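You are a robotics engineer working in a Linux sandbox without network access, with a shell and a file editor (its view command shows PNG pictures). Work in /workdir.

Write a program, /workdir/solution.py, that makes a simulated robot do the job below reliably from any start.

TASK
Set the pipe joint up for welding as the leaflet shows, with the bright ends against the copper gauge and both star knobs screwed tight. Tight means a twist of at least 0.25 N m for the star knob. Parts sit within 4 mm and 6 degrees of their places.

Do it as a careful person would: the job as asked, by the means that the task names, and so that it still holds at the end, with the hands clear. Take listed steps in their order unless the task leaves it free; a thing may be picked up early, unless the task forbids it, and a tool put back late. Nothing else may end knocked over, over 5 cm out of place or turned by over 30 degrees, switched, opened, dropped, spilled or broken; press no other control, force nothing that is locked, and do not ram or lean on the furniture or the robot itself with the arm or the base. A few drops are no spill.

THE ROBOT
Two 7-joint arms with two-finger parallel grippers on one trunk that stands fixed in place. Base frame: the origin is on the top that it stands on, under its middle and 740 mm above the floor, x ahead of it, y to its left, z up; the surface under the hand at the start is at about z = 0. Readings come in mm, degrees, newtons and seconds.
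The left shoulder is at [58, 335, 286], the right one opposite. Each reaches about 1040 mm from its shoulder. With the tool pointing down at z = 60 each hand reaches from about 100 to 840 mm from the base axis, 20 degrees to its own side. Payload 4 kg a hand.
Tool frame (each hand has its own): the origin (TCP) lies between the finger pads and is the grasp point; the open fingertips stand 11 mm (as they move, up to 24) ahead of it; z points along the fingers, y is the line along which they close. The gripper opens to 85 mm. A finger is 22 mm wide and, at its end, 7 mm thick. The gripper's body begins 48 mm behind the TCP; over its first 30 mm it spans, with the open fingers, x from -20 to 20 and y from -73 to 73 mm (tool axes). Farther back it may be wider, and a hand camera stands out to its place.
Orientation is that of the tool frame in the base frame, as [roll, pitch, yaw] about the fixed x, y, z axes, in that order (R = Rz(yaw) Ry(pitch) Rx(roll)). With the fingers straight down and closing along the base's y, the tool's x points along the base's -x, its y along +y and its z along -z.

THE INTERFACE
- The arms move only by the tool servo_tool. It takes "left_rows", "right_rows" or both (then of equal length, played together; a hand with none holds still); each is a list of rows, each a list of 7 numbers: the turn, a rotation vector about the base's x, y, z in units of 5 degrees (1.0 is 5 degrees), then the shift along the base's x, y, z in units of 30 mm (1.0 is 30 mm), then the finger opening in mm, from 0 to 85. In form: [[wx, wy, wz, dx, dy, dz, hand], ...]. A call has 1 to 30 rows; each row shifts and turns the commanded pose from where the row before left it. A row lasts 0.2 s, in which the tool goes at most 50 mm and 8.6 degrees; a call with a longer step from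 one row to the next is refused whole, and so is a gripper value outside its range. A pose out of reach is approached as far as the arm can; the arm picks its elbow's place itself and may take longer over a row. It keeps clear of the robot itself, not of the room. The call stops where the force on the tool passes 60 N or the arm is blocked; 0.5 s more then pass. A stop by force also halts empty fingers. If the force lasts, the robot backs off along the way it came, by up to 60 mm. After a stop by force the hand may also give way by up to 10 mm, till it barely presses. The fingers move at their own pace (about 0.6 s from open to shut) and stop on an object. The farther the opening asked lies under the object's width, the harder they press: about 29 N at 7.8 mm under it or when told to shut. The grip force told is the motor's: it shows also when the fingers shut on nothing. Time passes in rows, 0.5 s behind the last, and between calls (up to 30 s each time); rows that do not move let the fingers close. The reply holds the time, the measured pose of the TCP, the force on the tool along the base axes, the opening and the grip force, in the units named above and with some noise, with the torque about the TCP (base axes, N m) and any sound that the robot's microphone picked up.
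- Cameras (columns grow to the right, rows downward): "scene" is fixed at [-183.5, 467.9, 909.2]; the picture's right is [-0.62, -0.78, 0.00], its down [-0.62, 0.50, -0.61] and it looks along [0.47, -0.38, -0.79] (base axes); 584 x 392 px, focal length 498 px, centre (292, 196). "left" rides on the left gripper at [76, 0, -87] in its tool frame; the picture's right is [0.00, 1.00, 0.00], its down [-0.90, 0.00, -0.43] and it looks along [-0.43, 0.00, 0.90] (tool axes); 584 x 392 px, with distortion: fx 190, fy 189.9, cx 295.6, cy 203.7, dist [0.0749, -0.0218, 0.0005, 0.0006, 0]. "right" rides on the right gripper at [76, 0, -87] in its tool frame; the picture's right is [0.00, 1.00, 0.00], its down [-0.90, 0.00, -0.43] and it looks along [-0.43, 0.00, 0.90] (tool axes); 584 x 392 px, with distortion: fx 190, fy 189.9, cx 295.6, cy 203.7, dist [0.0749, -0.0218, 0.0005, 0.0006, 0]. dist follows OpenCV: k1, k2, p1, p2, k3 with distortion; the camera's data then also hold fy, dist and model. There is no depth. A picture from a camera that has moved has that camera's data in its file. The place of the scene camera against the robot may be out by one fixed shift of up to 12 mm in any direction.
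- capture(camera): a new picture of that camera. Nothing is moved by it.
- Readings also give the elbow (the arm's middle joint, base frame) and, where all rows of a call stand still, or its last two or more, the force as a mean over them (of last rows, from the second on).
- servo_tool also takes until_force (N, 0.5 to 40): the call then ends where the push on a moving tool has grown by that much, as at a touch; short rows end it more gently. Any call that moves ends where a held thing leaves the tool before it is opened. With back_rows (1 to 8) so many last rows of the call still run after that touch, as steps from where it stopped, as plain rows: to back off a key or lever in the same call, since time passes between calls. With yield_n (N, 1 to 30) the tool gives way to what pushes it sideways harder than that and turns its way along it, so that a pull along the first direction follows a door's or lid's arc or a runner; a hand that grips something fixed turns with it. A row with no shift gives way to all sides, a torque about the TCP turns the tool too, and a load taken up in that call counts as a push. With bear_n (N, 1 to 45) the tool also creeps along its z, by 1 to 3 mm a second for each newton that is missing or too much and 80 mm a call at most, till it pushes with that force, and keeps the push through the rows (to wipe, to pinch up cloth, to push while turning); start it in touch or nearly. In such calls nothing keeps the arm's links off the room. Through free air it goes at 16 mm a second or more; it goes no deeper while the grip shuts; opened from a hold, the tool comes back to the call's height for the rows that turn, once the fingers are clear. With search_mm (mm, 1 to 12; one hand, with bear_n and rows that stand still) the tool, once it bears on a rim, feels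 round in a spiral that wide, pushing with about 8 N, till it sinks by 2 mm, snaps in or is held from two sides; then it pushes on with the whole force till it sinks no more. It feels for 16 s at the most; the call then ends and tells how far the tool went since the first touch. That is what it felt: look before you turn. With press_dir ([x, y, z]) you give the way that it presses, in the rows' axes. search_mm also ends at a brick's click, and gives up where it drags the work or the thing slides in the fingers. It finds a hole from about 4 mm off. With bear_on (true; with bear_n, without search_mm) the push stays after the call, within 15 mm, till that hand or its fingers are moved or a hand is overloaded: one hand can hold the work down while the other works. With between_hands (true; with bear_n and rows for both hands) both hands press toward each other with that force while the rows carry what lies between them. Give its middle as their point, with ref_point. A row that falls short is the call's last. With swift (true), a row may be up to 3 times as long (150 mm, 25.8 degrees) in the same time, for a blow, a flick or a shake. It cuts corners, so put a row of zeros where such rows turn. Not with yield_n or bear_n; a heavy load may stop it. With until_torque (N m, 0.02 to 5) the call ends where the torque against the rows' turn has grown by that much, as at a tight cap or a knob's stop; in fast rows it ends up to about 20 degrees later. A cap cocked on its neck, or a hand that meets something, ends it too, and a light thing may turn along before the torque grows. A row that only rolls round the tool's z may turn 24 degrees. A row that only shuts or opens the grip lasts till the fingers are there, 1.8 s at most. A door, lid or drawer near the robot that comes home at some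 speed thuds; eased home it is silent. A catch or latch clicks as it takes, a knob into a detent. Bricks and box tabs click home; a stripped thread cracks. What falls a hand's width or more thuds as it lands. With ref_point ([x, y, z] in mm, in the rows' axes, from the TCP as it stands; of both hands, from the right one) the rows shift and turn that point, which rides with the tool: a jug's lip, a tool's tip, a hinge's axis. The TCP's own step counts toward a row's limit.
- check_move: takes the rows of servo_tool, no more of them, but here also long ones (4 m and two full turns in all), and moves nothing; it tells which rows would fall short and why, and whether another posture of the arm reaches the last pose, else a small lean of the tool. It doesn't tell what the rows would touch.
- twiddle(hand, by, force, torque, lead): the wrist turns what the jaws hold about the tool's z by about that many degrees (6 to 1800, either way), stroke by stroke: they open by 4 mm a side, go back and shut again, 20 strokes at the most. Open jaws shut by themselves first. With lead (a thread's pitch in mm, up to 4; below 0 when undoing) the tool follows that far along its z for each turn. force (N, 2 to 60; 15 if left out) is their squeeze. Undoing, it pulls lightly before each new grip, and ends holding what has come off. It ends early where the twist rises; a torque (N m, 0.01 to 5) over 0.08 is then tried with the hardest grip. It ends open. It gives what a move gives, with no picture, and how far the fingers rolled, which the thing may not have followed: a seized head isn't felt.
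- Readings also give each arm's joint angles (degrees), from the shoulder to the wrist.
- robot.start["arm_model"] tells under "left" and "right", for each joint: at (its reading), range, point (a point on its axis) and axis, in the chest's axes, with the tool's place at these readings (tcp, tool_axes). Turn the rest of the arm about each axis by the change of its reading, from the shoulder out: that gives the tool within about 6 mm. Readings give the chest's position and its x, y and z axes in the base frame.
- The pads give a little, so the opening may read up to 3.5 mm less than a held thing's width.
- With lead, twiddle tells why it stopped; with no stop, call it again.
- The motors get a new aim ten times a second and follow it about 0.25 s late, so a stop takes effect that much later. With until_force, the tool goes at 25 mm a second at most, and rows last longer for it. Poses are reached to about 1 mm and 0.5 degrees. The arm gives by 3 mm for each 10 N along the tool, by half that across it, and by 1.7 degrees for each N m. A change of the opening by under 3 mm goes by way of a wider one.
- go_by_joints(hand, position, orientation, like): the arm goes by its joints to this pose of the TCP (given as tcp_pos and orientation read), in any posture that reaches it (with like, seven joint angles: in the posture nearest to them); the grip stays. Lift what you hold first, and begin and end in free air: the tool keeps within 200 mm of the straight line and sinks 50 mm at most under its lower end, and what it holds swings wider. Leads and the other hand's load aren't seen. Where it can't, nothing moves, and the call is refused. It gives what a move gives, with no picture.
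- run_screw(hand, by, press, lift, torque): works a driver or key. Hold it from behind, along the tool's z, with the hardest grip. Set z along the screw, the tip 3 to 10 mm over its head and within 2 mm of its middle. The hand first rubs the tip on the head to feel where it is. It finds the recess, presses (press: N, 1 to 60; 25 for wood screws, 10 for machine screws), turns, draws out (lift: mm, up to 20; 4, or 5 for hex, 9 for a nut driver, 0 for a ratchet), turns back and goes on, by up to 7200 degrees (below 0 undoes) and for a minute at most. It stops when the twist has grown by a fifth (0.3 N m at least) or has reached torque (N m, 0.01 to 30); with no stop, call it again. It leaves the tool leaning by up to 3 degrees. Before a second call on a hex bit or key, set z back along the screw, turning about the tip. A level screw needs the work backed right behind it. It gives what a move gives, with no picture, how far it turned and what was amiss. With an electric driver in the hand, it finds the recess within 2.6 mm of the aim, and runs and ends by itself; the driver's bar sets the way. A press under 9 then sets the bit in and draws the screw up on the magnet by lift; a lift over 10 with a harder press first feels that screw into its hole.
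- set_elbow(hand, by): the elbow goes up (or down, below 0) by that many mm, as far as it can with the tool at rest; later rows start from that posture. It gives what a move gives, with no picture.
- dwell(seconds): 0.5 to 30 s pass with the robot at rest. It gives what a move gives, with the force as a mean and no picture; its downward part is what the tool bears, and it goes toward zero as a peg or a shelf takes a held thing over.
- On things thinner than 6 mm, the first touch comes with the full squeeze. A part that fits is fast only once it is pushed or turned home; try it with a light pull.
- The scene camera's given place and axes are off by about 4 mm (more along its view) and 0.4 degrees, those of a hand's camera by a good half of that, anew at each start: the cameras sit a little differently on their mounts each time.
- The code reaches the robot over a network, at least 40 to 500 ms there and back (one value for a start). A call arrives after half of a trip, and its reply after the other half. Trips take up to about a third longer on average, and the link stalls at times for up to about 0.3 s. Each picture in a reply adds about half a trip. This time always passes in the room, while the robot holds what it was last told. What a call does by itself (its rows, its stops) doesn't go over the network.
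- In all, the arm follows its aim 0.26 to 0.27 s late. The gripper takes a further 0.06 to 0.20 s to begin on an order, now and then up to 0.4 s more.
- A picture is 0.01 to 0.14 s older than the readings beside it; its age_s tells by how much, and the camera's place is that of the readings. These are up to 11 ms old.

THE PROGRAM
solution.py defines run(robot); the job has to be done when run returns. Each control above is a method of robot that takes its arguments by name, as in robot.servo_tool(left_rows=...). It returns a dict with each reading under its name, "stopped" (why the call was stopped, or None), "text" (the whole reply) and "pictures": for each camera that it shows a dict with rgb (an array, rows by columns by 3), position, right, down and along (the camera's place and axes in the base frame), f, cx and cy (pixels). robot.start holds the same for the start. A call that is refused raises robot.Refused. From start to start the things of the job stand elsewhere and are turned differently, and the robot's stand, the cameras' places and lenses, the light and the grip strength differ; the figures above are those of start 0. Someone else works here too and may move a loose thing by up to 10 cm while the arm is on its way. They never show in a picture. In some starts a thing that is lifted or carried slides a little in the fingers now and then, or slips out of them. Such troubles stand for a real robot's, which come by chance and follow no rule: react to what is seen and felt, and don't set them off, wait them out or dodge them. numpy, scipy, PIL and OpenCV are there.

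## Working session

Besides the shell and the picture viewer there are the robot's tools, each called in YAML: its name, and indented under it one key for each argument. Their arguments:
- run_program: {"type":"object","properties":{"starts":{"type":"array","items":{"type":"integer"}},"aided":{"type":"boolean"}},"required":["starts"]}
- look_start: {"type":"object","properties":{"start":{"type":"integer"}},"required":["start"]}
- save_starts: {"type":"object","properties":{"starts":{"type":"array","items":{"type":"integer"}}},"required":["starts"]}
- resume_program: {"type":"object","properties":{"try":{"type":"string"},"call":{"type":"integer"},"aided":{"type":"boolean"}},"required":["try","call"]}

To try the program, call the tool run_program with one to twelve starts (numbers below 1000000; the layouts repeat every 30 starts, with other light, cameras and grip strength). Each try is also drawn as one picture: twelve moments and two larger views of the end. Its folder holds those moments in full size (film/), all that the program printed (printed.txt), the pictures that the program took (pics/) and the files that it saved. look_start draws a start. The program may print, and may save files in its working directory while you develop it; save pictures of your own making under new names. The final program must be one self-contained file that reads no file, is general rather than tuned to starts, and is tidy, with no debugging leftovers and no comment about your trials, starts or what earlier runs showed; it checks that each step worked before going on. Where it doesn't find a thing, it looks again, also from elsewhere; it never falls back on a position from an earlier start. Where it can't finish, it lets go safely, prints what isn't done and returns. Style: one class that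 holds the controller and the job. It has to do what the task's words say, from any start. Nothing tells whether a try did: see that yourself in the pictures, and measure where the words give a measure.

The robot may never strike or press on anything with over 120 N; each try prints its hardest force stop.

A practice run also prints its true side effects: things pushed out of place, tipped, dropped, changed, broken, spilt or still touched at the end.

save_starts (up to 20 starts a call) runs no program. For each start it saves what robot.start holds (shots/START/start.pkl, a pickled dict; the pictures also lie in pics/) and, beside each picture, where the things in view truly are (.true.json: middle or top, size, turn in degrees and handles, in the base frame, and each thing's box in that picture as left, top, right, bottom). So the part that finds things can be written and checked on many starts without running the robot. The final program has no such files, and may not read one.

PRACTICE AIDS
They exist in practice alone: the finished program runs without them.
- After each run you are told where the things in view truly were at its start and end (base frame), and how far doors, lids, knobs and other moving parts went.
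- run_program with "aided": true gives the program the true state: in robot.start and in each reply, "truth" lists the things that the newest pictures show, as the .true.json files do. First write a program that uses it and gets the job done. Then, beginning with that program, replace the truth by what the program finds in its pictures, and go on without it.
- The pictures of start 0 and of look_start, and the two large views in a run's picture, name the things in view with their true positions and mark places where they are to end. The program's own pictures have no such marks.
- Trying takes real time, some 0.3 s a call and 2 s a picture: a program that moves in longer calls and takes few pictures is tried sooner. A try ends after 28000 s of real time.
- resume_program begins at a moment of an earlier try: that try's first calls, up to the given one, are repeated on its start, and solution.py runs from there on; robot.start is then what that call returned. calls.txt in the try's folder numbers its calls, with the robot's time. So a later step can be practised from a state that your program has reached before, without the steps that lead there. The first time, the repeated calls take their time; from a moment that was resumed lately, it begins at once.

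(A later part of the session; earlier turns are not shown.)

run_program:
  starts: [23,24,25,26,27,28,29,39,40]

```text
start 23: the program ran to its end; ended at 1615 s after 672 calls; force stops 0; side effects: pipe vee b was dropped, not set down; pipe gauge was dropped, not set down; pipe stop b was dropped, not set down; picture: runs/018_start23/film.png
truly, at the start (base frame, mm): gold vee block middle [310.0, 501.0, 23.0], turned 58.0 degrees; red stop pin middle [470.0, 409.0, 31.0], turned -96.0 degrees; steel pipe end middle [309.0, 310.0, 30.0], turned 0.0 degrees; blue clamp strap middle [390.0, 310.0, 25.0], turned 0.0 degrees; gold vee block middle [157.0, -110.0, 23.0], turned 160.0 degrees; red stop pin middle [399.0, -327.0, 40.0], turned 103.0 degrees; steel pipe end middle [309.0, -210.0, 30.0], turned 180.0 degrees; blue clamp strap middle [390.0, -210.0, 25.0], turned 0.0 degrees; copper gap gauge middle [390.0, 420.0, 57.0], turned -90.0 degrees; star knob middle [310.0, 405.0, 20.0], turned -139.0 degrees; star knob middle [143.0, -228.0, 11.0], turned -51.0 degrees; fixture parts board middle [320.0, 350.0, 14.0], turned -90.0 degrees; fixture plate middle [315.0, 50.0, 60.0], turned -90.0 degrees; leaflet middle [575.0, 50.0, 133.0], turned -90.0 degrees; contact tip box middle [485.0, 600.0, 14.0], turned -90.0 degrees; gas nozzle box middle [565.0, 600.0, 18.0], turned -90.0 degrees
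truly, at the end (base frame, mm): gold vee block middle [300.0, 100.0, 37.0], turned -91.0 degrees; red stop pin middle [301.0, 175.0, 45.0], turned -138.0 degrees; steel pipe end middle [309.0, 310.0, 30.0], turned 0.0 degrees; blue clamp strap middle [390.0, 310.0, 25.0], turned 0.0 degrees; gold vee block middle [301.0, -1.0, 37.0], turned -90.0 degrees; red stop pin middle [300.0, -75.0, 45.0], turned -105.0 degrees; steel pipe end middle [309.0, -210.0, 30.0], turned 180.0 degrees; blue clamp strap middle [390.0, -210.0, 25.0], turned 0.0 degrees; copper gap gauge middle [402.0, 524.0, 2.0], turned -39.0 degrees; star knob middle [310.0, 405.0, 20.0], turned -139.0 degrees; star knob middle [143.0, -228.0, 11.0], turned -51.0 degrees
setback: injected drop
setback: injected drop
setback: injected drop
setback: the grip on the gauge failed
setback: the grip on the gauge failed
setback: the grip on the gauge failed
setback: the grip on the gauge failed
setback: the grip on the gauge failed
setback: the grip on the gauge failed
setback: the grip on the gauge failed
setback: the grip on the gauge failed
setback: the grip on the gauge failed
setback: the grip on the gauge failed
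setback: the grip on the gauge failed
setback: the gauge is no longer where it was
setback: the grip on the gauge failed
setback: the grip on the gauge failed
setback: the gauge is no longer where it was
setback: the grip on the gauge failed
not done: place a gauge
not done: place a pipe
not done: place a pipe
not done: place a clamp strap
not done: place a clamp strap
not done: place a star knob
not done: place a star knob

start 24: the program ran to its end; ended at 1618 s after 657 calls; force stops 0; side effects: none; picture: runs/018_start24/film.png
truly, at the start (base frame, mm): gold vee block middle [157.0, 276.0, 23.0], turned -172.0 degrees; red stop pin middle [454.0, 463.0, 40.0], turned 33.0 degrees; steel pipe end middle [309.0, 360.0, 30.0], turned 0.0 degrees; blue clamp strap middle [390.0, 360.0, 25.0], turned 0.0 degrees; gold vee block middle [367.0, -272.0, 32.0], turned 87.0 degrees; red stop pin middle [140.0, -150.0, 31.0], turned 14.0 degrees; steel pipe end middle [309.0, -160.0, 30.0], turned 180.0 degrees; blue clamp strap middle [390.0, -160.0, 25.0], turned 0.0 degrees; copper gap gauge middle [390.0, 470.0, 57.0], turned -90.0 degrees; star knob middle [288.0, 499.0, 20.0], turned -169.0 degrees; star knob middle [222.0, -348.0, 11.0], turned -33.0 degrees; fixture plate middle [315.0, 100.0, 60.0], turned -90.0 degrees; leaflet middle [575.0, 100.0, 133.0], turned -90.0 degrees; fixture parts board middle [320.0, -200.0, 14.0], turned -90.0 degrees; fixture parts board middle [320.0, 400.0, 14.0], turned -90.0 degrees; contact tip box middle [485.0, 650.0, 14.0], turned -90.0 degrees
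truly, at the end (base frame, mm): gold vee block middle [300.0, 50.0, 37.0], turned 90.0 degrees; red stop pin middle [300.0, 225.0, 45.0], turned 59.0 degrees; steel pipe end middle [300.0, 156.0, 69.0], turned 0.0 degrees; blue clamp strap middle [342.0, 149.0, 97.0], turned -90.0 degrees; gold vee block middle [300.0, 150.0, 37.0], turned 90.0 degrees; red stop pin middle [300.0, -26.0, 45.0], turned 116.0 degrees; steel pipe end middle [300.0, 42.0, 69.0], turned -180.0 degrees; blue clamp strap middle [340.0, 51.0, 97.0], turned -90.0 degrees; copper gap gauge middle [300.0, 99.0, 78.0], turned -90.0 degrees; star knob middle [345.0, 150.0, 114.0], turned -10.0 degrees; star knob middle [345.0, 50.0, 114.0], turned 13.0 degrees
setback: injected drop
setback: injected drop
setback: injected drop
setback: the pipe is not where it was expected
setback: no pipe was found
setback: the star knob is no longer where it was

start 25: the program ran to its end; ended at 1534 s after 691 calls; force stops 0; side effects: none; picture: runs/018_start25/film.png
truly, at the start (base frame, mm): gold vee block middle [481.0, 359.0, 23.0], turned 82.0 degrees; red stop pin middle [129.0, 252.0, 31.0], turned 104.0 degrees; steel pipe end middle [302.0, 262.0, 30.0], turned 0.0 degrees; blue clamp strap middle [383.0, 261.0, 25.0], turned 0.0 degrees; gold vee block middle [145.0, -189.0, 23.0], turned 162.0 degrees; red stop pin middle [157.0, -374.0, 31.0], turned -21.0 degrees; steel pipe end middle [309.0, -260.0, 30.0], turned 180.0 degrees; blue clamp strap middle [390.0, -260.0, 25.0], turned 0.0 degrees; copper gap gauge middle [384.0, 371.0, 57.0], turned -90.0 degrees; star knob middle [330.0, 368.0, 20.0], turned -66.0 degrees; star knob middle [275.0, -385.0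, 20.0], turned -39.0 degrees; leaflet middle [573.0, 48.0, 133.0], turned -92.0 degrees; fixture parts board middle [313.0, 302.0, 14.0], turned -90.0 degrees; fixture plate middle [315.0, 0.0, 60.0], turned -90.0 degrees; fixture parts board middle [320.0, -300.0, 14.0], turned -90.0 degrees; red tape gun middle [459.0, -500.0, 29.0], turned 0.0 degrees
truly, at the end (base frame, mm): gold vee block middle [301.0, 49.0, 37.0], turned -90.0 degrees; red stop pin middle [301.0, 124.0, 45.0], turned -148.0 degrees; steel pipe end middle [302.0, 262.0, 30.0], turned 0.0 degrees; blue clamp strap middle [383.0, 261.0, 25.0], turned 0.0 degrees; gold vee block middle [300.0, -50.0, 37.0], turned -90.0 degrees; red stop pin middle [299.0, -125.0, 45.0], turned 131.0 degrees; steel pipe end middle [309.0, -260.0, 30.0], turned 180.0 degrees; blue clamp strap middle [390.0, -260.0, 25.0], turned 0.0 degrees; copper gap gauge middle [534.0, -306.0, 2.0], turned 136.0 degrees; star knob middle [330.0, 368.0, 20.0], turned -66.0 degrees; star knob middle [275.0, -385.0, 20.0], turned -39.0 degrees
setback: injected drop
setback: the grip on the gauge failed
setback: the grip on the gauge failed
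setback: the grip on the gauge failed
setback: the grip on the gauge failed
setback: the grip on the gauge failed
setback: the grip on the gauge failed
setback: the grip on the gauge failed
setback: the grip on the gauge failed
not done: place a gauge
not done: place a pipe
not done: place a pipe
not done: place a clamp strap
not done: place a clamp strap
not done: place a star knob
not done: place a star knob

start 26: the program ran to its end; ended at 1842 s after 862 calls; force stops 0; side effects: none; picture: runs/018_start26/film.png
truly, at the start (base frame, mm): gold vee block middle [293.0, 511.0, 23.0], turned 67.0 degrees; red stop pin middle [142.0, 238.0, 31.0], turned -84.0 degrees; steel pipe end middle [309.0, 296.0, 30.0], turned 0.0 degrees; blue clamp strap middle [390.0, 295.0, 25.0], turned 0.0 degrees; gold vee block middle [126.0, -131.0, 23.0], turned -48.0 degrees; red stop pin middle [453.0, -236.0, 40.0], turned -140.0 degrees; steel pipe end middle [309.0, -210.0, 30.0], turned 180.0 degrees; blue clamp strap middle [390.0, -210.0, 25.0], turned 0.0 degrees; copper gap gauge middle [390.0, 405.0, 57.0], turned -90.0 degrees; star knob middle [298.0, 405.0, 20.0], turned 93.0 degrees; star knob middle [281.0, -350.0, 20.0], turned -68.0 degrees; fixture plate middle [315.0, 50.0, 60.0], turned -90.0 degrees; leaflet middle [577.0, 53.0, 133.0], turned -90.0 degrees; fixture parts board middle [320.0, 336.0, 14.0], turned -90.0 degrees; fixture parts board middle [320.0, -250.0, 14.0], turned -90.0 degrees; contact tip box middle [485.0, 600.0, 14.0], turned -90.0 degrees
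truly, at the end (base frame, mm): gold vee block middle [300.0, 99.0, 37.0], turned -90.0 degrees; red stop pin middle [301.0, -75.0, 45.0], turned 105.0 degrees; steel pipe end middle [139.0, 99.0, 21.0], turned 150.0 degrees; blue clamp strap middle [390.0, 295.0, 25.0], turned 0.0 degrees; gold vee block middle [300.0, 0.0, 37.0], turned -90.0 degrees; red stop pin middle [300.0, 175.0, 45.0], turned 0.0 degrees; steel pipe end middle [313.0, -7.0, 80.0], turned -160.0 degrees; blue clamp strap middle [390.0, -210.0, 25.0], turned 0.0 degrees; copper gap gauge middle [300.0, 53.0, 77.0], turned -90.0 degrees; star knob middle [298.0, 405.0, 20.0], turned 93.0 degrees; star knob middle [281.0, -350.0, 20.0], turned -68.0 degrees
setback: injected drop
setback: the pipe is not where it was expected
setback: the left hand was stopped: stopped in row 8 (left hand): the force on the tool changed by as much as was asked; the commanded pose now lies on the row's line, as far along as the tool got
setback: the pipe has slid in the fingers
setback: the left hand was stopped: stopped in row 8 (left hand): the force on the tool changed by as much as was asked; the commanded pose now lies on the row's line, as far along as the tool got
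setback: the left hand was stopped: stopped in row 8 (left hand): the force on the tool changed by as much as was asked; the commanded pose now lies on the row's line, as far along as the tool got
setback: the left hand was stopped: stopped in row 8 (left hand): the force on the tool changed by as much as was asked; the commanded pose now lies on the row's line, as far along as the tool got
setback: the pipe has slid in the fingers
setback: the pipe is not where it was expected
setback: the pipe is not where it was expected
setback: the pipe is not where it was expected
setback: the pipe is not where it was expected
setback: the pipe is not where it was expected
setback: the pipe is not where it was expected
setback: the pipe is not where it was expected
setback: the pipe is not where it was expected
setback: the pipe is not where it was expected
not done: place a pipe
not done: place a pipe
not done: place a clamp strap
not done: place a clamp strap
not done: place a star knob
not done: place a star knob

start 27: the program ran to its end; ended at 1294 s after 684 calls; force stops 0; side effects: none; picture: runs/018_start27/film.png
truly, at the start (base frame, mm): gold vee block middle [202.0, -35.0, 23.0], turned 164.0 degrees; red stop pin middle [469.0, 351.0, 31.0], turned 37.0 degrees; steel pipe end middle [359.0, 160.0, 30.0], turned 0.0 degrees; blue clamp strap middle [440.0, 160.0, 25.0], turned 0.0 degrees; gold vee block middle [256.0, -347.0, 34.0], turned -91.0 degrees; red stop pin middle [248.0, -130.0, 31.0], turned 0.0 degrees; steel pipe end middle [340.0, -353.0, 30.0], turned 179.0 degrees; blue clamp strap middle [421.0, -355.0, 25.0], turned -1.0 degrees; copper gap gauge middle [440.0, 270.0, 57.0], turned -90.0 degrees; star knob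 middle [405.0, 362.0, 11.0], turned -159.0 degrees; star knob middle [372.0, -498.0, 20.0], turned 88.0 degrees; fixture parts board middle [350.0, -394.0, 14.0], turned -91.0 degrees; leaflet middle [625.0, -100.0, 133.0], turned -90.0 degrees; fixture plate middle [365.0, -100.0, 60.0], turned -90.0 degrees; red tape gun middle [509.0, -599.0, 29.0], turned 0.0 degrees; fixture parts board middle [370.0, 200.0, 14.0], turned -90.0 degrees
truly, at the end (base frame, mm): gold vee block middle [350.0, -50.0, 37.0], turned 91.0 degrees; red stop pin middle [350.0, 25.0, 45.0], turned 74.0 degrees; steel pipe end middle [350.0, -156.0, 69.0], turned -180.0 degrees; blue clamp strap middle [392.0, -149.0, 97.0], turned -90.0 degrees; gold vee block middle [350.0, -150.0, 37.0], turned 90.0 degrees; red stop pin middle [350.0, -225.0, 45.0], turned -43.0 degrees; steel pipe end middle [350.0, -42.0, 70.0], turned 1.0 degrees; blue clamp strap middle [487.0, -125.0, 6.0], turned -2.0 degrees; copper gap gauge middle [350.0, -99.0, 78.0], turned -90.0 degrees; star knob middle [405.0, 362.0, 11.0], turned -159.0 degrees; star knob middle [366.0, -490.0, 20.0], turned 91.0 degrees
setback: the vee block is no longer where it was
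setback: injected drop
setback: injected drop
setback: injected drop
setback: no hand can take the clamp strap
setback: no hand can take the clamp strap
setback: no hand can take the clamp strap
setback: no hand can take the clamp strap
setback: no hand can take the clamp strap
setback: no hand can take the clamp strap
setback: no hand can take the clamp strap
setback: no hand can take the clamp strap
setback: no hand can take the clamp strap
setback: no hand can take the clamp strap
not done: place a clamp strap
not done: place a star knob
not done: place a star knob

start 28: the program ran to its end; ended at 1008 s after 435 calls; force stops 0; side effects: pipe stop b on the floor; picture: runs/018_start28/film.png
truly, at the start (base frame, mm): gold vee block middle [537.0, 461.0, 28.0], turned 7.0 degrees; red stop pin middle [220.0, 290.0, 31.0], turned 93.0 degrees; steel pipe end middle [359.0, 310.0, 30.0], turned 0.0 degrees; blue clamp strap middle [440.0, 310.0, 25.0], turned 0.0 degrees; gold vee block middle [219.0, 51.0, 23.0], turned -170.0 degrees; red stop pin middle [310.0, -340.0, 40.0], turned -53.0 degrees; steel pipe end middle [355.0, -213.0, 30.0], turned 177.0 degrees; blue clamp strap middle [435.0, -218.0, 25.0], turned -3.0 degrees; copper gap gauge middle [440.0, 420.0, 57.0], turned -90.0 degrees; star knob middle [327.0, 518.0, 11.0], turned -136.0 degrees; star knob middle [172.0, -203.0, 11.0], turned -15.0 degrees; fixture plate middle [365.0, 50.0, 60.0], turned -90.0 degrees; fixture parts board middle [370.0, 350.0, 14.0], turned -90.0 degrees; contact tip box middle [535.0, 600.0, 14.0], turned -90.0 degrees; leaflet middle [625.0, 50.0, 133.0], turned -90.0 degrees; gas nozzle box middle [615.0, 600.0, 18.0], turned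 -90.0 degrees
truly, at the end (base frame, mm): gold vee block middle [350.0, 0.0, 37.0], turned -90.0 degrees; red stop pin middle [351.0, 175.0, 45.0], turned -143.0 degrees; steel pipe end middle [359.0, 310.0, 30.0], turned 0.0 degrees; blue clamp strap middle [440.0, 310.0, 25.0], turned 0.0 degrees; gold vee block middle [350.0, 100.0, 37.0], turned 89.0 degrees; steel pipe end middle [355.0, -213.0, 30.0], turned 177.0 degrees; blue clamp strap middle [435.0, -218.0, 25.0], turned -3.0 degrees; star knob middle [172.0, -203.0, 11.0], turned -15.0 degrees; fixture plate middle [365.0, 50.0, 60.0], turned -90.0 degrees; leaflet middle [644.0, 52.0, 133.0], turned -87.0 degrees; fixture parts board middle [363.0, -254.0, 14.0], turned -93.0 degrees; fixture parts board middle [370.0, 350.0, 14.0], turned -90.0 degrees; red tape gun middle [509.0, -449.0, 29.0], turned 0.0 degrees
setback: injected drop
setback: injected drop
setback: injected drop
setback: injected drop
setback: the stop pin is not where it was expected
setback: no stop pin was found
setback: the stop pin is not where it was expected
setback: 
not done: place a stop pin
not done: place a gauge
not done: place a pipe
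not done: place a pipe
not done: place a clamp strap
not done: place a clamp strap
not done: place a star knob
not done: place a star knob

start 29: the program ran to its end; ended at 2041 s after 996 calls; force stops 0; side effects: pipe end a was dropped, not set down; pipe vee a was dropped, not set down; pipe gauge was dropped, not set down; pipe vee b was dropped, not set down; picture: runs/018_start29/film.png
truly, at the start (base frame, mm): gold vee block middle [468.0, 538.0, 23.0], turned -25.0 degrees; red stop pin middle [216.0, 331.0, 31.0], turned 109.0 degrees; steel pipe end middle [359.0, 360.0, 30.0], turned 0.0 degrees; blue clamp strap middle [440.0, 360.0, 25.0], turned 0.0 degrees; gold vee block middle [190.0, -25.0, 23.0], turned -13.0 degrees; red stop pin middle [529.0, -200.0, 31.0], turned -122.0 degrees; steel pipe end middle [359.0, -160.0, 30.0], turned 180.0 degrees; blue clamp strap middle [440.0, -160.0, 25.0], turned 0.0 degrees; copper gap gauge middle [440.0, 470.0, 57.0], turned -90.0 degrees; star knob middle [375.0, 524.0, 12.0], turned 22.0 degrees; star knob middle [372.0, -290.0, 20.0], turned -76.0 degrees; fixture parts board middle [370.0, 400.0, 14.0], turned -90.0 degrees; fixture plate middle [365.0, 100.0, 60.0], turned -90.0 degrees; fixture parts board middle [370.0, -200.0, 14.0], turned -90.0 degrees; leaflet middle [625.0, 100.0, 133.0], turned -90.0 degrees; contact tip box middle [535.0, 650.0, 14.0], turned -90.0 degrees
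truly, at the end (base frame, mm): gold vee block middle [350.0, 50.0, 37.0], turned -90.0 degrees; red stop pin middle [350.0, -24.0, 45.0], turned -38.0 degrees; steel pipe end middle [350.0, 157.0, 69.0], turned 0.0 degrees; blue clamp strap middle [440.0, 360.0, 25.0], turned 0.0 degrees; gold vee block middle [350.0, 150.0, 37.0], turned -90.0 degrees; red stop pin middle [350.0, 226.0, 45.0], turned -106.0 degrees; steel pipe end middle [101.0, 121.0, 21.0], turned 0.0 degrees; blue clamp strap middle [440.0, -160.0, 25.0], turned 0.0 degrees; copper gap gauge middle [350.0, 97.0, 77.0], turned 90.0 degrees; star knob middle [375.0, 524.0, 12.0], turned 22.0 degrees; star knob middle [372.0, -290.0, 20.0], turned -76.0 degrees; fixture parts board middle [370.0, -200.0, 14.0], turned -90.0 degrees; fixture parts board middle [370.0, 400.0, 14.0], turned -90.0 degrees; contact tip box middle [535.0, 650.0, 14.0], turned -90.0 degrees; gas nozzle box middle [615.0, 650.0, 18.0], turned -90.0 degrees; drive roller box middle [695.0, 650.0, 16.0], turned -90.0 degrees
setback: the left arm was stopped on its way: stopped (left hand): the held thing left the tool; the commanded pose is now the measured one
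setback: injected drop
setback: injected drop
setback: injected drop
setback: injected drop
setback: the grip on the gauge failed
setback: the grip on the gauge failed
setback: the grip on the gauge failed
setback: the grip on the gauge failed
setback: the grip on the gauge failed
setback: the grip on the gauge failed
setback: the grip on the gauge failed
setback: the grip on the gauge failed
setback: the grip on the gauge failed
setback: the grip on the gauge failed
setback: the grip on the gauge failed
setback: the grip on the gauge failed
setback: the grip on the gauge failed
setback: the grip on the gauge failed
setback: injected drop
setback: the pipe is not where it was expected
setback: the right hand was stopped: stopped in row 8 (right hand): the force on the tool changed by as much as was asked; the commanded pose now lies on the row's line, as far along as the tool got
setback: the right hand was stopped: stopped in row 8 (right hand): the force on the tool changed by as much as was asked; the commanded pose now lies on the row's line, as far along as the tool got
setback: the pipe has slid in the fingers
setback: the pipe is not where it was expected
setback: the right hand was stopped: stopped in row 8 (right hand): the force on the tool changed by as much as was asked; the commanded pose now lies on the row's line, as far along as the tool got
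setback: the right hand was stopped: stopped in row 8 (right hand): the force on the tool changed by as much as was asked; the commanded pose now lies on the row's line, as far along as the tool got
setback: the right hand was stopped: stopped in row 8 (right hand): the force on the tool changed by as much as was asked; the commanded pose now lies on the row's line, as far along as the tool got
setback: the right hand was stopped: stopped in row 8 (right hand): the force on the tool changed by as much as was asked; the commanded pose now lies on the row's line, as far along as the tool got
setback: the right hand was stopped: stopped in row 8 (right hand): the force on the tool changed by as much as was asked; the commanded pose now lies on the row's line, as far along as the tool got
setback: 
not done: place a pipe
not done: place a pipe
not done: place a clamp strap
not done: place a clamp strap
not done: place a star knob
not done: place a star knob

start 39: the program ran to its end; ended at 859 s after 403 calls; force stops 0; side effects: pipe stop a on the floor; picture: runs/018_start39/film.png
truly, at the start (base frame, mm): gold vee block middle [115.0, -215.0, 23.0], turned 175.0 degrees; red stop pin middle [179.0, 11.0, 40.0], turned 77.0 degrees; steel pipe end middle [247.0, -92.0, 30.0], turned 45.0 degrees; blue clamp strap middle [304.0, -35.0, 25.0], turned 45.0 degrees; gold vee block middle [356.0, -441.0, 23.0], turned 60.0 degrees; red stop pin middle [447.0, -462.0, 31.0], turned -133.0 degrees; steel pipe end middle [616.0, -458.0, 30.0], turned -136.0 degrees; blue clamp strap middle [674.0, -402.0, 25.0], turned 44.0 degrees; copper gap gauge middle [226.0, 42.0, 57.0], turned -45.0 degrees; star knob middle [142.0, 58.0, 11.0],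 turned 86.0 degrees; star knob middle [484.0, -684.0, 11.0], turned -163.0 degrees; leaflet middle [633.0, -93.0, 133.0], turned -45.0 degrees; fixture parts board middle [651.0, -479.0, 14.0], turned -46.0 degrees; fixture plate middle [435.0, -272.0, 60.0], turned -45.0 degrees; fixture parts board middle [226.0, -57.0, 14.0], turned -45.0 degrees
truly, at the end (base frame, mm): gold vee block middle [389.0, -248.0, 37.0], turned 135.0 degrees; steel pipe end middle [248.0, -91.0, 30.0], turned -135.0 degrees; blue clamp strap middle [304.0, -35.0, 25.0], turned 45.0 degrees; gold vee block middle [460.0, -319.0, 37.0], turned 135.0 degrees; red stop pin middle [513.0, -371.0, 45.0], turned 138.0 degrees; steel pipe end middle [616.0, -458.0, 30.0], turned -136.0 degrees; blue clamp strap middle [674.0, -402.0, 25.0], turned 44.0 degrees; copper gap gauge middle [226.0, 42.0, 57.0], turned -45.0 degrees; star knob middle [142.0, 58.0, 11.0], turned 86.0 degrees; star knob middle [484.0, -684.0, 11.0], turned -163.0 degrees; leaflet middle [633.0, -93.0, 133.0], turned -45.0 degrees; fixture parts board middle [226.0, -57.0, 14.0], turned -45.0 degrees; fixture plate middle [435.0, -272.0, 60.0], turned -45.0 degrees; fixture parts board middle [651.0, -479.0, 14.0], turned -46.0 degrees; contact tip box middle [166.0, 237.0, 14.0], turned -45.0 degrees; gas nozzle box middle [223.0, 293.0, 18.0], turned -45.0 degrees
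setback: injected drop
setback: injected drop
setback: injected drop
setback: the stop pin is not where it was expected
setback: no stop pin was found
setback: no stop pin was found
setback: the stop pin is not where it was expected
setback: the stop pin is not where it was expected
setback: the stop pin is not where it was expected
setback: 
not done: place a stop pin
not done: place a gauge
not done: place a pipe
not done: place a pipe
not done: place a clamp strap
not done: place a clamp strap
not done: place a star knob
not done: place a star knob

start 40: the program ran to its end; ended at 1273 s after 594 calls; force stops 0; side effects: none; picture: runs/018_start40/film.png
truly, at the start (base frame, mm): gold vee block middle [183.0, 264.0, 23.0], turned -84.0 degrees; red stop pin middle [525.0, 293.0, 31.0], turned -180.0 degrees; steel pipe end middle [359.0, 210.0, 30.0], turned 0.0 degrees; blue clamp strap middle [440.0, 210.0, 25.0], turned 0.0 degrees; gold vee block middle [351.0, -424.0, 32.0], turned -91.0 degrees; red stop pin middle [226.0, -486.0, 31.0], turned -69.0 degrees; steel pipe end middle [359.0, -310.0, 30.0], turned -180.0 degrees; blue clamp strap middle [440.0, -310.0, 25.0], turned 0.0 degrees; copper gap gauge middle [440.0, 320.0, 57.0], turned -90.0 degrees; star knob middle [336.0, 375.0, 12.0], turned 10.0 degrees; star knob middle [200.0, -300.0, 11.0], turned 159.0 degrees; leaflet middle [625.0, -50.0, 133.0], turned -90.0 degrees; fixture plate middle [365.0, -50.0, 60.0], turned -90.0 degrees; fixture parts board middle [370.0, -350.0, 14.0], turned -90.0 degrees; fixture parts board middle [370.0, 250.0, 14.0], turned -90.0 degrees; red tape gun middle [509.0, -549.0, 29.0], turned 0.0 degrees
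truly, at the end (base frame, mm): gold vee block middle [350.0, 0.0, 37.0], turned -90.0 degrees; red stop pin middle [349.0, 75.0, 45.0], turned 166.0 degrees; steel pipe end middle [350.0, -106.0, 70.0], turned 0.0 degrees; blue clamp strap middle [440.0, 210.0, 25.0], turned 0.0 degrees; gold vee block middle [350.0, -100.0, 37.0], turned 90.0 degrees; red stop pin middle [350.0, -174.0, 45.0], turned -9.0 degrees; steel pipe end middle [350.0, 7.0, 69.0], turned -180.0 degrees; blue clamp strap middle [440.0, -310.0, 25.0], turned 0.0 degrees; copper gap gauge middle [350.0, -50.0, 78.0], turned -90.0 degrees; star knob middle [336.0, 375.0, 12.0], turned 10.0 degrees; star knob middle [200.0, -300.0, 11.0], turned 159.0 degrees; fixture parts board middle [370.0, -350.0, 14.0], turned -90.0 degrees; fixture plate middle [365.0, -50.0, 60.0], turned -90.0 degrees; fixture parts board middle [370.0, 250.0, 14.0], turned -90.0 degrees; leaflet middle [625.0, -50.0, 133.0], turned -90.0 degrees; red tape gun middle [509.0, -549.0, 29.0], turned 0.0 degrees
setback: injected drop
setback: the pipe is not where it was expected
setback: injected drop
setback: the pipe is not where it was expected
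setback: no pipe was found
setback: the pipe is not where it was expected
setback: the pipe is not where it was expected
setback: the pipe is not where it was expected
setback: the pipe is not where it was expected
setback: 
not done: place a pipe
not done: place a clamp strap
not done: place a clamp strap
not done: place a star knob
not done: place a star knob
```

```bash
cd /workdir && W=200 ./lg 018 25 | awk '/INJECT/{f=1} f' | grep -v refused | head -50
```

```text
[523 v51 c241] INJECT gauge [-3.1 4. 186.6] [296.7 3.7 216.6]
[526 v51 c243] TROUBLE injected drop
[535 v53 c248] locate gauge False [296.1 2.3 43.5] [(([295.3, 2. , 42.3]), 0.06)]
[535 v53 c248] locate gauge True [296.1 2.3 43.5] [(([365.4, 5.4, 39. ]), 0.66), (([295.3, 2. , 42.3]), 0.06)]
[539 v54 c250] locate gauge False [365.4 5.4 39. ] [(([365.9, 3.2, 42.4]), 0.62)]
[539 v54 c250] push gauge left [420.6 26. 74.5] [-0. -0. -1.] [-27.7 -11.5 0. ]
[554 v55 c258] last look [0.3 0.3] 0.69
[562 v55 c262] pushed [-35.2 -14.7 -0.9] [-0.4, -0.3, 0.2] None
[586 v57 c274] locate gauge False [338.2 -8.3 42.4] [(([387.2, -28. , 12.8]), 0.3), (([338.6, -6.4, 40.8]), 0.23)]
[586 v57 c274] locate gauge True [338.2 -8.3 42.4] [(([382.2, -16. , 35.3]), 0.58), (([338.6, -6.4, 40.8]), 0.23)]
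[590 v58 c276] locate gauge False [338.2 -8.3 42.4] [(([384.5, -14.4, 30.8]), 0.94), (([339.3, -2.3, 44.4]), 0.34), (([387.8, -30.4, 9.2]), 0.3)]
[594 v59 c278] locate gauge False [384.5 -14.4 30.8] [(([384.3, -14. , 31.2]), 0.95)]
[594 v59 c278] plan gauge right 2 [43.7 2. 0. 1.8 3. ] 30 48 [-0. -0.1 -1. ] [0. -0. -1.] 42
[617 v60 c287] last look [0.3 0.1] 0.95
[625 v60 c290] gripped 0.0 24.5 [-0.1 0.8 -6.3] [0.8, 1.1, 1.7]
[630 v60 c293] TROUBLE the grip on the gauge failed
[646 v62 c299] locate gauge False [384.3 -14. 31.2] [(([385.1, -15.2, 31.1]), 0.6)]
[646 v62 c299] locate gauge True [384.3 -14. 31.2] [(([391.3, -21. , 34.9]), 0.68)]
[646 v62 c299] push gauge right [451.7 -43.8 56.2] [0. 0. -1.] [-28.1 10.6 0. ]
[680 v63 c311] last look [1.4 0.8] 0.78
[688 v63 c314] pushed [-33.7 12.9 0.6] [3.6, 0.2, 0.4] None
[711 v65 c325] locate gauge False [363.2 -10.5 34.9] [(([387.1, -17.1, 30.7]), 0.86), (([387.1, -43.1, 1.3]), 0.3)]
[711 v65 c325] push gauge right [386.8 -6.8 63.5] [0. -0.4 -0.9] [30. 0.9 0. ]
[734 v66 c335] last look [0.4 0.1] 0.81
[743 v66 c340] pushed [30.8 0.7 -8.2] [0.4, -0.5, -0.9] None
[757 v68 c349] locate gauge False [417.1 -16.3 30.7] [(([440. , -19.9, 3. ]), 0.69)]
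[757 v68 c349] push gauge left [449.1 -84.2 29.8] [-0. 0. -1.] [-3.5 74.9 0. ]
[787 v69 c360] last look [3.1 0.9] 0.79
[798 v69 c364] pushed [-2.9 84.2 -0.2] [0.3, 0.7, -0.3] None
[812 v71 c372] locate gauge False [436.5 55. 3. ] [(([438.9, -12.6, 0.3]), 0.98), (([438.1, 58.7, 5.4]), 0.02)]
[819 v72 c375] locate gauge False [438.9 -12.6 0.3] [(([438.8, -12.4, 0.4]), 0.76)]
[819 v72 c375] push gauge right [438.8 -12.4 35.6] [0. 0. -1.] [1.8 29.9 0. ]
[836 v73 c382] last look [1.5 1.1] 0.77
[846 v73 c387] pushed [3. 28.9 -8.7] [-0.1, -2.7, 5.0] None
[871 v75 c399] locate gauge False [440.6 17.6 0.4] [(([442. , 15.4, 0.2]), 0.97)]
[871 v75 c399] push gauge right [442. 15.4 36. ] [0. 0. -1.] [-1.9 -29.9 0. ]
[899 v76 c409] last look [0.3 0.2] 0.98
[908 v76 c414] pushed [-2.1 -28. -9. ] [0.1, 1.8, 5.6] None
[939 v78 c424] locate gauge False [440. -14.6 0.2] [(([440.2, -11.2, 0.9]), 0.97)]
[939 v78 c424] push gauge left [440.2 -11.2 35.8] [-0. 0. -1.] [-0. 30. 0.]
[957 v79 c431] last look [1.6 0.9] 0.74
[967 v79 c436] pushed [-0. 28.2 -9. ] [-1.0, -1.8, 5.7] None
[994 v81 c447] locate gauge False [440.2 18.8 0.9] [(([441. , 16.1, 1.7]), 0.66)]
[994 v81 c447] push gauge right [441. 16.1 38.1] [0. 0. -1.] [-2.1 -29.9 0. ]
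[1007 v82 c454] last look [0.2 0.1] 0.91
[1016 v82 c459] pushed [-1.6 -28.9 -11.3] [-0.3, 1.9, 4.8] None
[1034 v84 c469] locate gauge False [438.9 -13.8 1.7] [(([440.1, -6.9, 1.3]), 0.93)]
[1034 v84 c469] push gauge right [440.1 -6.9 36.8] [0. 0. -1.] [13. 27.1 0. ]
[1046 v85 c474] last look [0.6 0.2] 0.95
[1056 v85 c479] pushed [13. 26.9 -10.1] [-2.5, -1.5, 5.8] None
```

```bash
cd /workdir && for s in 23 29; do echo == $s; W=160 ./lg 018 $s | awk '/INJECT gauge/{f=1} f' | grep -E "plan|gripped|last look|push|INJECT" | head -44 | cut -c1-130; done; grep -h -A3 "plan gauge" runs/01[1-3]_*/log.txt | grep -B2 -A1 "gripped [23][0-9]" | sed 's/  */ /g' | cut -c1-150 | head -40
```

```text
== 23
[644 v59 c278] INJECT gauge [5.2 -5.8 213.8] [304.7 43.6 243.9]
[665 v62 c288] plan gauge right 2 [42.5 2. 0. 1.8 1.7] 30 48 [0. 0.1 -1. ] [0. -0. -1.] 17
[692 v63 c298] last look [1.4 0. ] 0.96
[700 v63 c301] gripped 30.3 31.9 [-0.2 -0.5 -7.8] [-0.2, 0.1, 0.1]
[777 v69 c329] plan gauge right 2 [38.3 0.1 0. 1.8 1.7] 30 48 [0. 0.1 -1. ] [0. -0. -1.] 23
[789 v70 c336] last look [0.9 0.2] 0.78
[797 v70 c339] gripped 0.0 21.7 [-0.6 0.4 -4.8] [0.2, -0.9, 6.2]
[816 v72 c345] plan gauge left 2 [45.6 1.6 0.7 1.8 1.7] 30 48 [0.5 -0.1 -0.9] [0.5 0. -0.9] 67
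[838 v73 c355] last look [2.6 0.2] 0.74
[846 v73 c358] gripped 0.0 22.0 [-0.4 0.8 -6.2] [0.1, 0.3, 3.1]
[868 v75 c368] plan gauge left 2 [41.4 0.4 0.2 1.7 2.8] 30 48 [0.3 -0.1 -1. ] [0. -0.3 -1. ] 45
[886 v76 c375] last look [1.1 0.5] 0.88
[895 v76 c378] gripped 0.3 25.6 [-0.3 0.4 -5.8] [0.3, -0.6, 2.4]
[926 v78 c389] plan gauge right 2 [40.2 0.3 0.6 1.8 1.7] 30 48 [0.2 0.2 -1. ] [0.3 -0. -1. ] 35
[941 v79 c395] last look [1.4 0.9] 0.84
[949 v79 c398] gripped 0.1 21.6 [0.5 -0.1 -6.7] [1.2, 0.3, 5.1]
[960 v81 c404] plan gauge right 2 [40.2 0.3 0.6 1.8 1.7] 30 48 [0.2 0.2 -1. ] [0.3 -0. -1. ] 35
[969 v82 c409] last look [0.2 0.3] 0.85
[978 v82 c412] gripped 0.0 26.0 [-0.1 -0.1 -6.3] [0.3, -0.1, 3.7]
[998 v84 c420] plan gauge right 2 [40.8 1.1 0.2 1.8 1.7] 30 48 [0.2 0.2 -1. ] [-0.3 -0. -1. ] 31
[1020 v85 c429] last look [1.4 0. ] 0.93
[1028 v85 c432] gripped 0.0 25.8 [-0.2 0.6 -6.1] [1.3, -1.2, 6.0]
[1043 v87 c438] plan gauge left 2 [39.3 0.2 0. 1.7 2.8] 30 48 [0.1 -0.1 -1. ] [0. -0. -1.] 33
[1063 v88 c447] last look [0.5 0.5] 0.83
[1071 v88 c450] gripped 0.0 26.1 [0.1 0.3 -5.6] [-0.7, -0.1, 4.3]
[1096 v90 c461] plan gauge right 2 [40.1 2. 0. 1.8 1.7] 30 48 [-0.1 0.1 -1. ] [-0. -0. -1.] 19
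[1107 v91 c466] last look [1.2 0.1] 0.94
[1115 v91 c469] gripped 0.0 22.0 [-0.5 -0.5 -5.3] [-0.1, -0.1, 6.0]
[1144 v93 c477] plan gauge right 2 [42.9 0.8 0. 1.8 1.7] 30 48 [-0.1 0.1 -1. ] [0. -0. -1.] 70
[1166 v94 c484] last look [0.8 0.4] 0.91
[1176 v94 c487] gripped 0.0 22.2 [0.7 -0.5 -9.8] [1.1, -0.5, 6.6]
[1191 v96 c495] plan gauge left 2 [39.2 0.2 0. 1.7 2.8] 30 48 [0.1 -0.1 -1. ] [0. -0. -1.] 21
[1235 v97 c511] last look [0.5 0.2] 0.86
[1245 v97 c515] gripped 0.0 24.0 [0.7 -0.1 -5.1] [-1.1, -0.3, 3.6]
[1270 v99 c527] plan gauge left 2 [40.2 0.6 0.2 1.7 2.8] 30 48 [0.2 0.2 -1. ] [0. -0.3 -1. ] 31
[1288 v100 c535] last look [2.3 0.3] 0.91
[1297 v100 c539] gripped 30.0 31.7 [-0.3 0.3 -4.4] [0.0, 0.1, 3.7]
[1359 v104 c566] plan gauge left 2 [38.8 0.5 0.7 1.8 1.7] 30 48 [0.2 -0.3 -1. ] [0.3 0. -1. ] 10
[1370 v105 c572] last look [0.5 0.5] 0.77
[1378 v105 c575] gripped 0.1 23.1 [-0.4 -0.8 -5.4] [0.4, 0.6, 0.6]
[1399 v107 c582] plan gauge right 1 [25. 1.7 2.8] 30 48 [0. 0.7 -0.7] [0. 0.7 -0.7] 8
[1422 v108 c592] last look [0.1 0.3] 0.22
[1441 v110 c601] plan gauge left 2 [38.1 0.3 0.7 1.8 1.7] 30 48 [0.1 -0.3 -1. ] [0.3 0. -1. ] 10
[1450 v111 c607] last look [0.4 0.2] 0.86
== 29
[596 v62 c297] INJECT gauge [12.1 18.1 226.3] [361.5 119.3 256.3]
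[621 v66 c312] plan gauge right 2 [36.4 0. 0. 1.9 1.7] 30 48 [-0. 0. -1.] [0. -0. -1.] 34
[633 v67 c316] last look [1.6 0. ] 0.89
[640 v67 c319] gripped 0.0 15.8 [0. 1.1 -7.3] [0.5, -0.2, 8.2]
[654 v69 c325] plan gauge right 2 [36.4 0.1 0. 1.9 1.7] 30 48 [-0. 0.1 -1. ] [0. -0. -1.] 53
[660 v70 c330] last look [0.7 0.7] 0.89
[667 v70 c333] gripped 0.1 15.8 [0.2 -0.9 -4.6] [1.5, -1.1, 6.5]
[692 v74 c343] plan gauge right 2 [36.7 0.1 0. 1.9 1.7] 30 48 [-0. 0.1 -1. ] [0. -0. -1.] 50
[702 v75 c348] last look [0.7 0.1] 0.84
[709 v75 c351] gripped 0.0 16.2 [1. -0.1 -5.6] [0.0, -1.0, 8.0]
[728 v79 c362] plan gauge right 1 [31.4 5.4 4. ] 30 48 [-0.5 -0.1 -0.9] [-0. 0.9 -0.5] 27
[740 v80 c370] last look [1.5 0.3] 0.95
[748 v80 c374] gripped 0.0 20.0 [0.7 0.6 -5.5] [0.6, 0.3, 1.8]
[767 v82 c385] plan gauge right 1 [36.6 10.5 4. ] 30 48 [-0.5 0. -0.9] [-0. 0.9 -0.5] 43
[785 v83 c392] last look [0.2 0.4] 0.81
[792 v83 c395] gripped 0.0 18.9 [1.2 -0.2 -8.5] [0.0, 0.2, -0.7]
[820 v85 c408] plan gauge right 1 [25.9 2.7 4. ] 30 48 [-0.5 -0.2 -0.9] [-0. 0.9 -0.5] 8
[835 v86 c414] last look [0.9 0. ] 0.96
[842 v86 c417] gripped 0.0 16.0 [0.2 0.5 -5.4] [-0.1, 0.5, 3.0]
[854 v88 c425] plan gauge right 1 [34.1 8.2 4. ] 30 48 [-0.5 0. -0.9] [-0. 0.9 -0.5] 43
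[864 v89 c432] last look [0.8 0.3] 0.75
[872 v89 c436] gripped 0.1 20.0 [0.8 1.2 -6.3] [0.9, 0.5, 0.5]
[892 v91 c446] plan gauge right 1 [28.9 6. 4. ] 30 48 [-0.5 -0.1 -0.9] [-0. 0.9 -0.5] 27
[911 v92 c455] last look [0.9 0.6] 0.87
[918 v92 c459] gripped 0.0 19.6 [0.7 -0.3 -3.1] [0.5, -0.5, 0.5]
[935 v94 c466] plan gauge right 1 [29. 3.1 4. ] 30 48 [-0.5 0.1 -0.9] [-0. 0.9 -0.5] 33
[946 v95 c473] last look [0.8 0.3] 0.75
[953 v95 c476] gripped 0.2 20.0 [0.8 0.5 -6.7] [0.9, 0.1, 1.0]
[973 v97 c487] plan gauge right 1 [30.6 7.7 4. ] 30 48 [-0.5 0.1 -0.9] [-0. 0.9 -0.5] 45
[991 v98 c496] last look [0.3 0.4] 0.55
[998 v98 c499] gripped 0.2 18.7 [-0.1 0.1 -4.6] [0.4, -0.4, -0.3]
[1026 v100 c512] plan gauge left 2 [37.7 0.6 0. 1.5 3. ] 30 48 [-0. 0.2 -1. ] [0. -0. -1.] 22
[1044 v101 c521] last look [1.8 0.4] 0.72
[1051 v101 c524] gripped 0.0 19.8 [-0.5 0.5 -4.5] [0.2, 0.3, 0.1]
[1071 v103 c533] plan gauge right 1 [29.5 3.7 4. ] 30 48 [-0.5 -0. -0.9] [-0. 0.9 -0.5] 39
[1080 v104 c540] last look [1.1 0.3] 0.82
[1087 v104 c543] gripped 0.0 20.9 [-0.8 -0.7 -6.9] [0.2, -0.4, 0.7]
[1107 v106 c553] plan gauge right 1 [25.4 2.5 4. ] 30 48 [-0.4 -0.3 -0.9] [-0. 0.9 -0.5] 8
[1126 v107 c562] last look [1.1 1.3] 0.81
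[1132 v107 c565] gripped 0.0 20.6 [-0.3 0.4 -4.3] [-0.6, 0.2, -0.3]
[1147 v109 c573] plan gauge right 1 [33.5 7.6 4. ] 30 48 [-0.5 -0. -0.9] [-0. 0.9 -0.5] 43
[1156 v110 c579] last look [1. 0.] 0.86
[1164 v110 c582] gripped 0.0 20.9 [-0.2 -0.4 -7.3] [0.6, 1.0, 0.2]
[1179 v112 c589] plan gauge right 1 [25.1 4.2 2. ] 30 48 [-0.6 -0.3 -0.7] [-0. 0.7 -0.7] 6
[945 v92 c442] plan gauge left 1 [10.5 0. 0. ] 30 48 [ 0. 0. -1.] [-0. 0. -1.] 6
[956 v93 c449] last look [3.4 0.2] 0.73
[960 v93 c451] gripped 29.8 26.3 [-0.4 1.1 -0.2] [-0.2, 0.3, 0.3]
[964 v93 c453] INJECT gauge [ 74.7 128.9 190.4] [424. 80. 220.4]
--
[543 v57 c231] plan gauge left 1 [10.5 0. 0. ] 30 48 [ 0. 0. -1.] [-0. -0. -1.] 6
[561 v58 c238] last look [1.3 0.9] 0.79
[566 v58 c240] gripped 29.9 32.0 [ 0.6 0.4 -0.2] [-0.4, -0.4, 0.5]
[580 v60 c246] in hand 2 0.67 [-1.3 0.4 -1. ] [-0.3 -3.1 0.1]
```

```bash
cd /workdir && W=200 ./lg 018 29 "left the tool" 14 14 | head -44; grep -c "left the tool" runs/01[1-4]_*/log.txt runs/018*/log.txt | grep -v ":0"
```

```text
[109 v20 c46] found stop pin [214.8 331.8 33.4] 0.86
[109 v20 c46] found stop pin [528.7 -198.1 38.7] 0.85
[109 v20 c46] found gauge [438.7 469.1 54.7] 0.86
[109 v20 c46] found pipe [359.3 -159.2 30.3] 0.92
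[109 v20 c46] found pipe [358.2 361.3 30.4] 0.9
[109 v20 c46] found clamp strap [439.8 -158.7 25. ] 0.97
[109 v20 c46] found clamp strap [439.5 361.3 24.6] 0.88
[109 v20 c46] found star knob [372. -288.6 19.3] 0.88
[109 v20 c46] found star knob [374.2 525.4 11.8] 0.79
[109 v20 c46] hunted True
[148 v22 c50] locate vee block False [467.3 539.2 32.9] [(([467.6, 539. , 31.3]), 0.8)]
[148 v22 c50] plan vee block left 1 [12.5 0.2 0.9] 50 68 [0.2 -0.1 -1. ] [-0. 0.3 -1. ] 67
[157 v23 c56] last look [0.3 0.1] 0.78
[160 v23 c58] gripped 49.9 26.4 [0.2 0.6 0.3] [-0.1, 0.5, 0.5]
[172 v23 c64] STOP go_by_joints stopped (left hand): the held thing left the tool
[172 v23 c64] posture off left [2.8 18.4 0. 101.8 -2.4 62.8 -33.5] [-39.3 18. -0.4 101.4 -16.2 55.7 -106.3]
[172 v23 c64] TROUBLE the left arm was stopped on its way: stopped (left hand): the held thing left the tool
[174 v24 c67] refused injected left [-43.6 19.5 -0.7 105.5 -18.1 51.8 -96.5] [-27.5 43.1 0. 63.7 -0.7 88.3 -2.4]
[183 v25 c74] locate vee block False [467.4 535.3 31. ] [(([466. , 537.6, 31.3]), 0.91)]
[188 v26 c76] locate vee block False [466. 537.6 31.3] [(([464.9, 536.4, 28.2]), 0.7)]
[188 v26 c76] plan vee block left 1 [13. 0.5 1. ] 50 68 [0.2 -0. -1. ] [0. -0.3 -1. ] 50
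[198 v27 c83] last look [2.9 2.1] 0.86
[203 v27 c85] gripped 50.0 25.6 [0. 0.8 0.4] [-0.7, -0.7, 0.0]
[214 v27 c91] INJECT vee block [1. -26. 175.3] [350.5 75.2 205.3]
[216 v27 c93] TROUBLE injected drop
[229 v29 c100] locate vee block False [350.6 49.2 61. ] [(([189.2, -23.6, 30.7]), 0.86), (([349. , 50.8, 45.8]), 0.64)]
[235 v30 c103] locate vee block False [349. 50.8 45.8] [(([189.7, -24.6, 30.8]), 0.91), (([348.9, 51.2, 46.5]), 0.83)]
[242 v32 c107] locate vee block False [189.9 -24.4 31.4] [(([189.9, -24.5, 30.9]), 0.95), (([349.9, 51.5, 45.5]), 0.82)]
[242 v32 c107] plan vee block right 1 [12. 0.2 0.9] 50 68 [-0.3 0.1 -1. ] [0. -0.3 -1. ] 93
[258 v33 c113] last look [0.5 0.2] 0.78
[262 v33 c115] gripped 49.9 26.4 [1.3 0.1 -0.1] [-0.4, 0.4, 0.5]
runs/011_start11/log.txt:2
runs/011_start3/log.txt:2
runs/011_start7/log.txt:2
runs/011_start9/log.txt:2
runs/012_start17/log.txt:3
runs/012_start20/log.txt:2
runs/012_start21/log.txt:1
runs/012_start22/log.txt:2
runs/014_start33/log.txt:4
runs/018_start29/log.txt:2
```

```bash
cd /workdir && sed -n 56,66p runs/018_start29/calls.txt; for r in 011_start11 011_start3 011_start7 011_start9 012_start17 012_start20 012_start21 012_start22 014_start33; do echo $r; grep -E "gripped|left the tool" runs/$r/log.txt | grep -v TROUBLE | grep -B1 "left the tool" | sed 's/  */ /g' | cut -c1-110; done; ./lg 018 29 INJECT 0 0; ./lg 018 24 INJECT 0 0; ./lg 018 23 INJECT 0 0
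```

```text
56 156.7 s capture
57 159.0 s servo_tool
58 160.4 s servo_tool
59 162.1 s servo_tool
60 163.0 s servo_tool
61 165.7 s go_by_joints
62 168.2 s go_by_joints
63 170.4 s go_by_joints
64 171.5 s go_by_joints
65 172.6 s servo_tool
66 173.9 s go_by_joints
011_start11
[514 v50 c232] gripped 23.6 29.6 [-1.1 -1.2 -0.9] [0.8, 0.3, -0.5]
[517 v50 c234] STOP servo_tool stopped in row 1 (left hand): the held thing left the tool; the commanded pose 
011_start3
[285 v35 c127] gripped 23.7 38.7 [-0.7 0.9 0.3] [-0.3, 0.1, -0.3]
[295 v35 c130] STOP go_by_joints stopped (right hand): the held thing left the tool; the commanded pose is now
011_start7
[430 v45 c171] gripped 23.5 35.7 [ 1.2 -0.6 0.2] [0.4, 0.4, -0.6]
[436 v45 c174] STOP go_by_joints stopped (right hand): the held thing left the tool; the commanded pose is now
011_start9
[159 v24 c62] gripped 50.1 31.9 [ 0.2 -0.8 0.5] [0.9, -0.3, 0.6]
[165 v24 c65] STOP go_by_joints stopped (right hand): the held thing left the tool; the commanded pose is now 
012_start17
[420 v43 c173] gripped 23.7 19.7 [-0.8 -0.8 0.3] [0.5, -0.4, 0.3]
[436 v43 c179] STOP go_by_joints stopped (left hand): the held thing left the tool; the commanded pose is now 
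--
[1008 v97 c447] gripped 23.9 20.0 [-0.5 0.5 -0.6] [2.1, -0.6, 0.1]
[1012 v97 c449] STOP servo_tool stopped in row 1 (right hand): the held thing left the tool; the commanded pos
012_start20
[260 v35 c128] gripped 24.1 43.0 [-0.3 -0.1 -0.5] [0.6, -0.4, 0.0]
[263 v35 c130] STOP servo_tool stopped in row 3 (left hand): the held thing left the tool; the commanded pose 
012_start21
012_start22
[653 v65 c278] gripped 42.4 32.0 [0.5 0.6 0.2] [-0.2, 1.0, -0.6]
[657 v65 c280] STOP go_by_joints stopped (right hand): the held thing left the tool; the commanded pose is now
014_start33
[510 v56 c250] gripped 3.0 27.6 [-0.9 0.1 0.1] [0.8, 0.1, 0.1]
[514 v56 c252] STOP go_by_joints stopped (left hand): the held thing left the tool; the commanded pose is now 
--
[878 v91 c431] gripped 23.8 33.1 [ 0.5 1.1 -0.4] [0.9, -1.4, 0.3]
[883 v91 c433] STOP go_by_joints stopped (right hand): the held thing left the tool; the commanded pose is now
[214 v27 c91] INJECT vee block [1. -26. 175.3] [350.5 75.2 205.3]
--
[271 v33 c120] INJECT vee block [10.7 88.6 228. ] [360. 189.8 258. ]
--
[465 v51 c229] INJECT stop pin [-88.2 193.9 87.7] [260.9 294.9 117.7]
--
[596 v62 c297] INJECT gauge [12.1 18.1 226.3] [361.5 119.3 256.3]
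--
[1276 v122 c639] INJECT pipe [7.2 87.6 224.5] [356.5 188.8 254.5]
[269 v37 c132] INJECT stop pin [164.7 318.1 151.6] [463.5 417.8 181.6]
--
[536 v59 c274] INJECT gauge [106.1 340.3 118.8] [404.8 439.9 148.8]
--
[732 v77 c376] INJECT pipe [1.9 78.5 199.2] [301. 178. 229.2]
[306 v30 c119] INJECT vee block [1.3 -27.1 183. ] [300.8 22.3 213.1]
--
[366 v36 c145] INJECT stop pin [-9.8 78.9 180.9] [289.8 128.3 211. ]
--
[644 v59 c278] INJECT gauge [5.2 -5.8 213.8] [304.7 43.6 243.9]
```

```bash
cd /workdir && cat > solution.py <<'E'
import numpy as np
np.set_printoptions(suppress=True, precision=2)
def run(robot):
    r = robot.start
    hand = 'left'
    def show(r):
        t = robot.capture(camera='left').get('truth', [])
        print(r['time_s'], r[hand + '_tcp_pos'], r[hand + '_opening'], r[hand + '_gripper_force'], r[hand + '_ft_force'], r[hand + '_wrist_torque'], (r['stopped'] or '')[:70], [x['centre'] for x in t if 'vee' in x['name']])
    show(r)
    for i in range(3):
        show(robot.dwell(seconds=0.5))
    for i in range(4):
        show(robot.servo_tool(left_rows=[[0, 0, 0, 0, -1.2 * (-1) ** i, 0, 0]] * 2))
E
```

```text
(no output)
```

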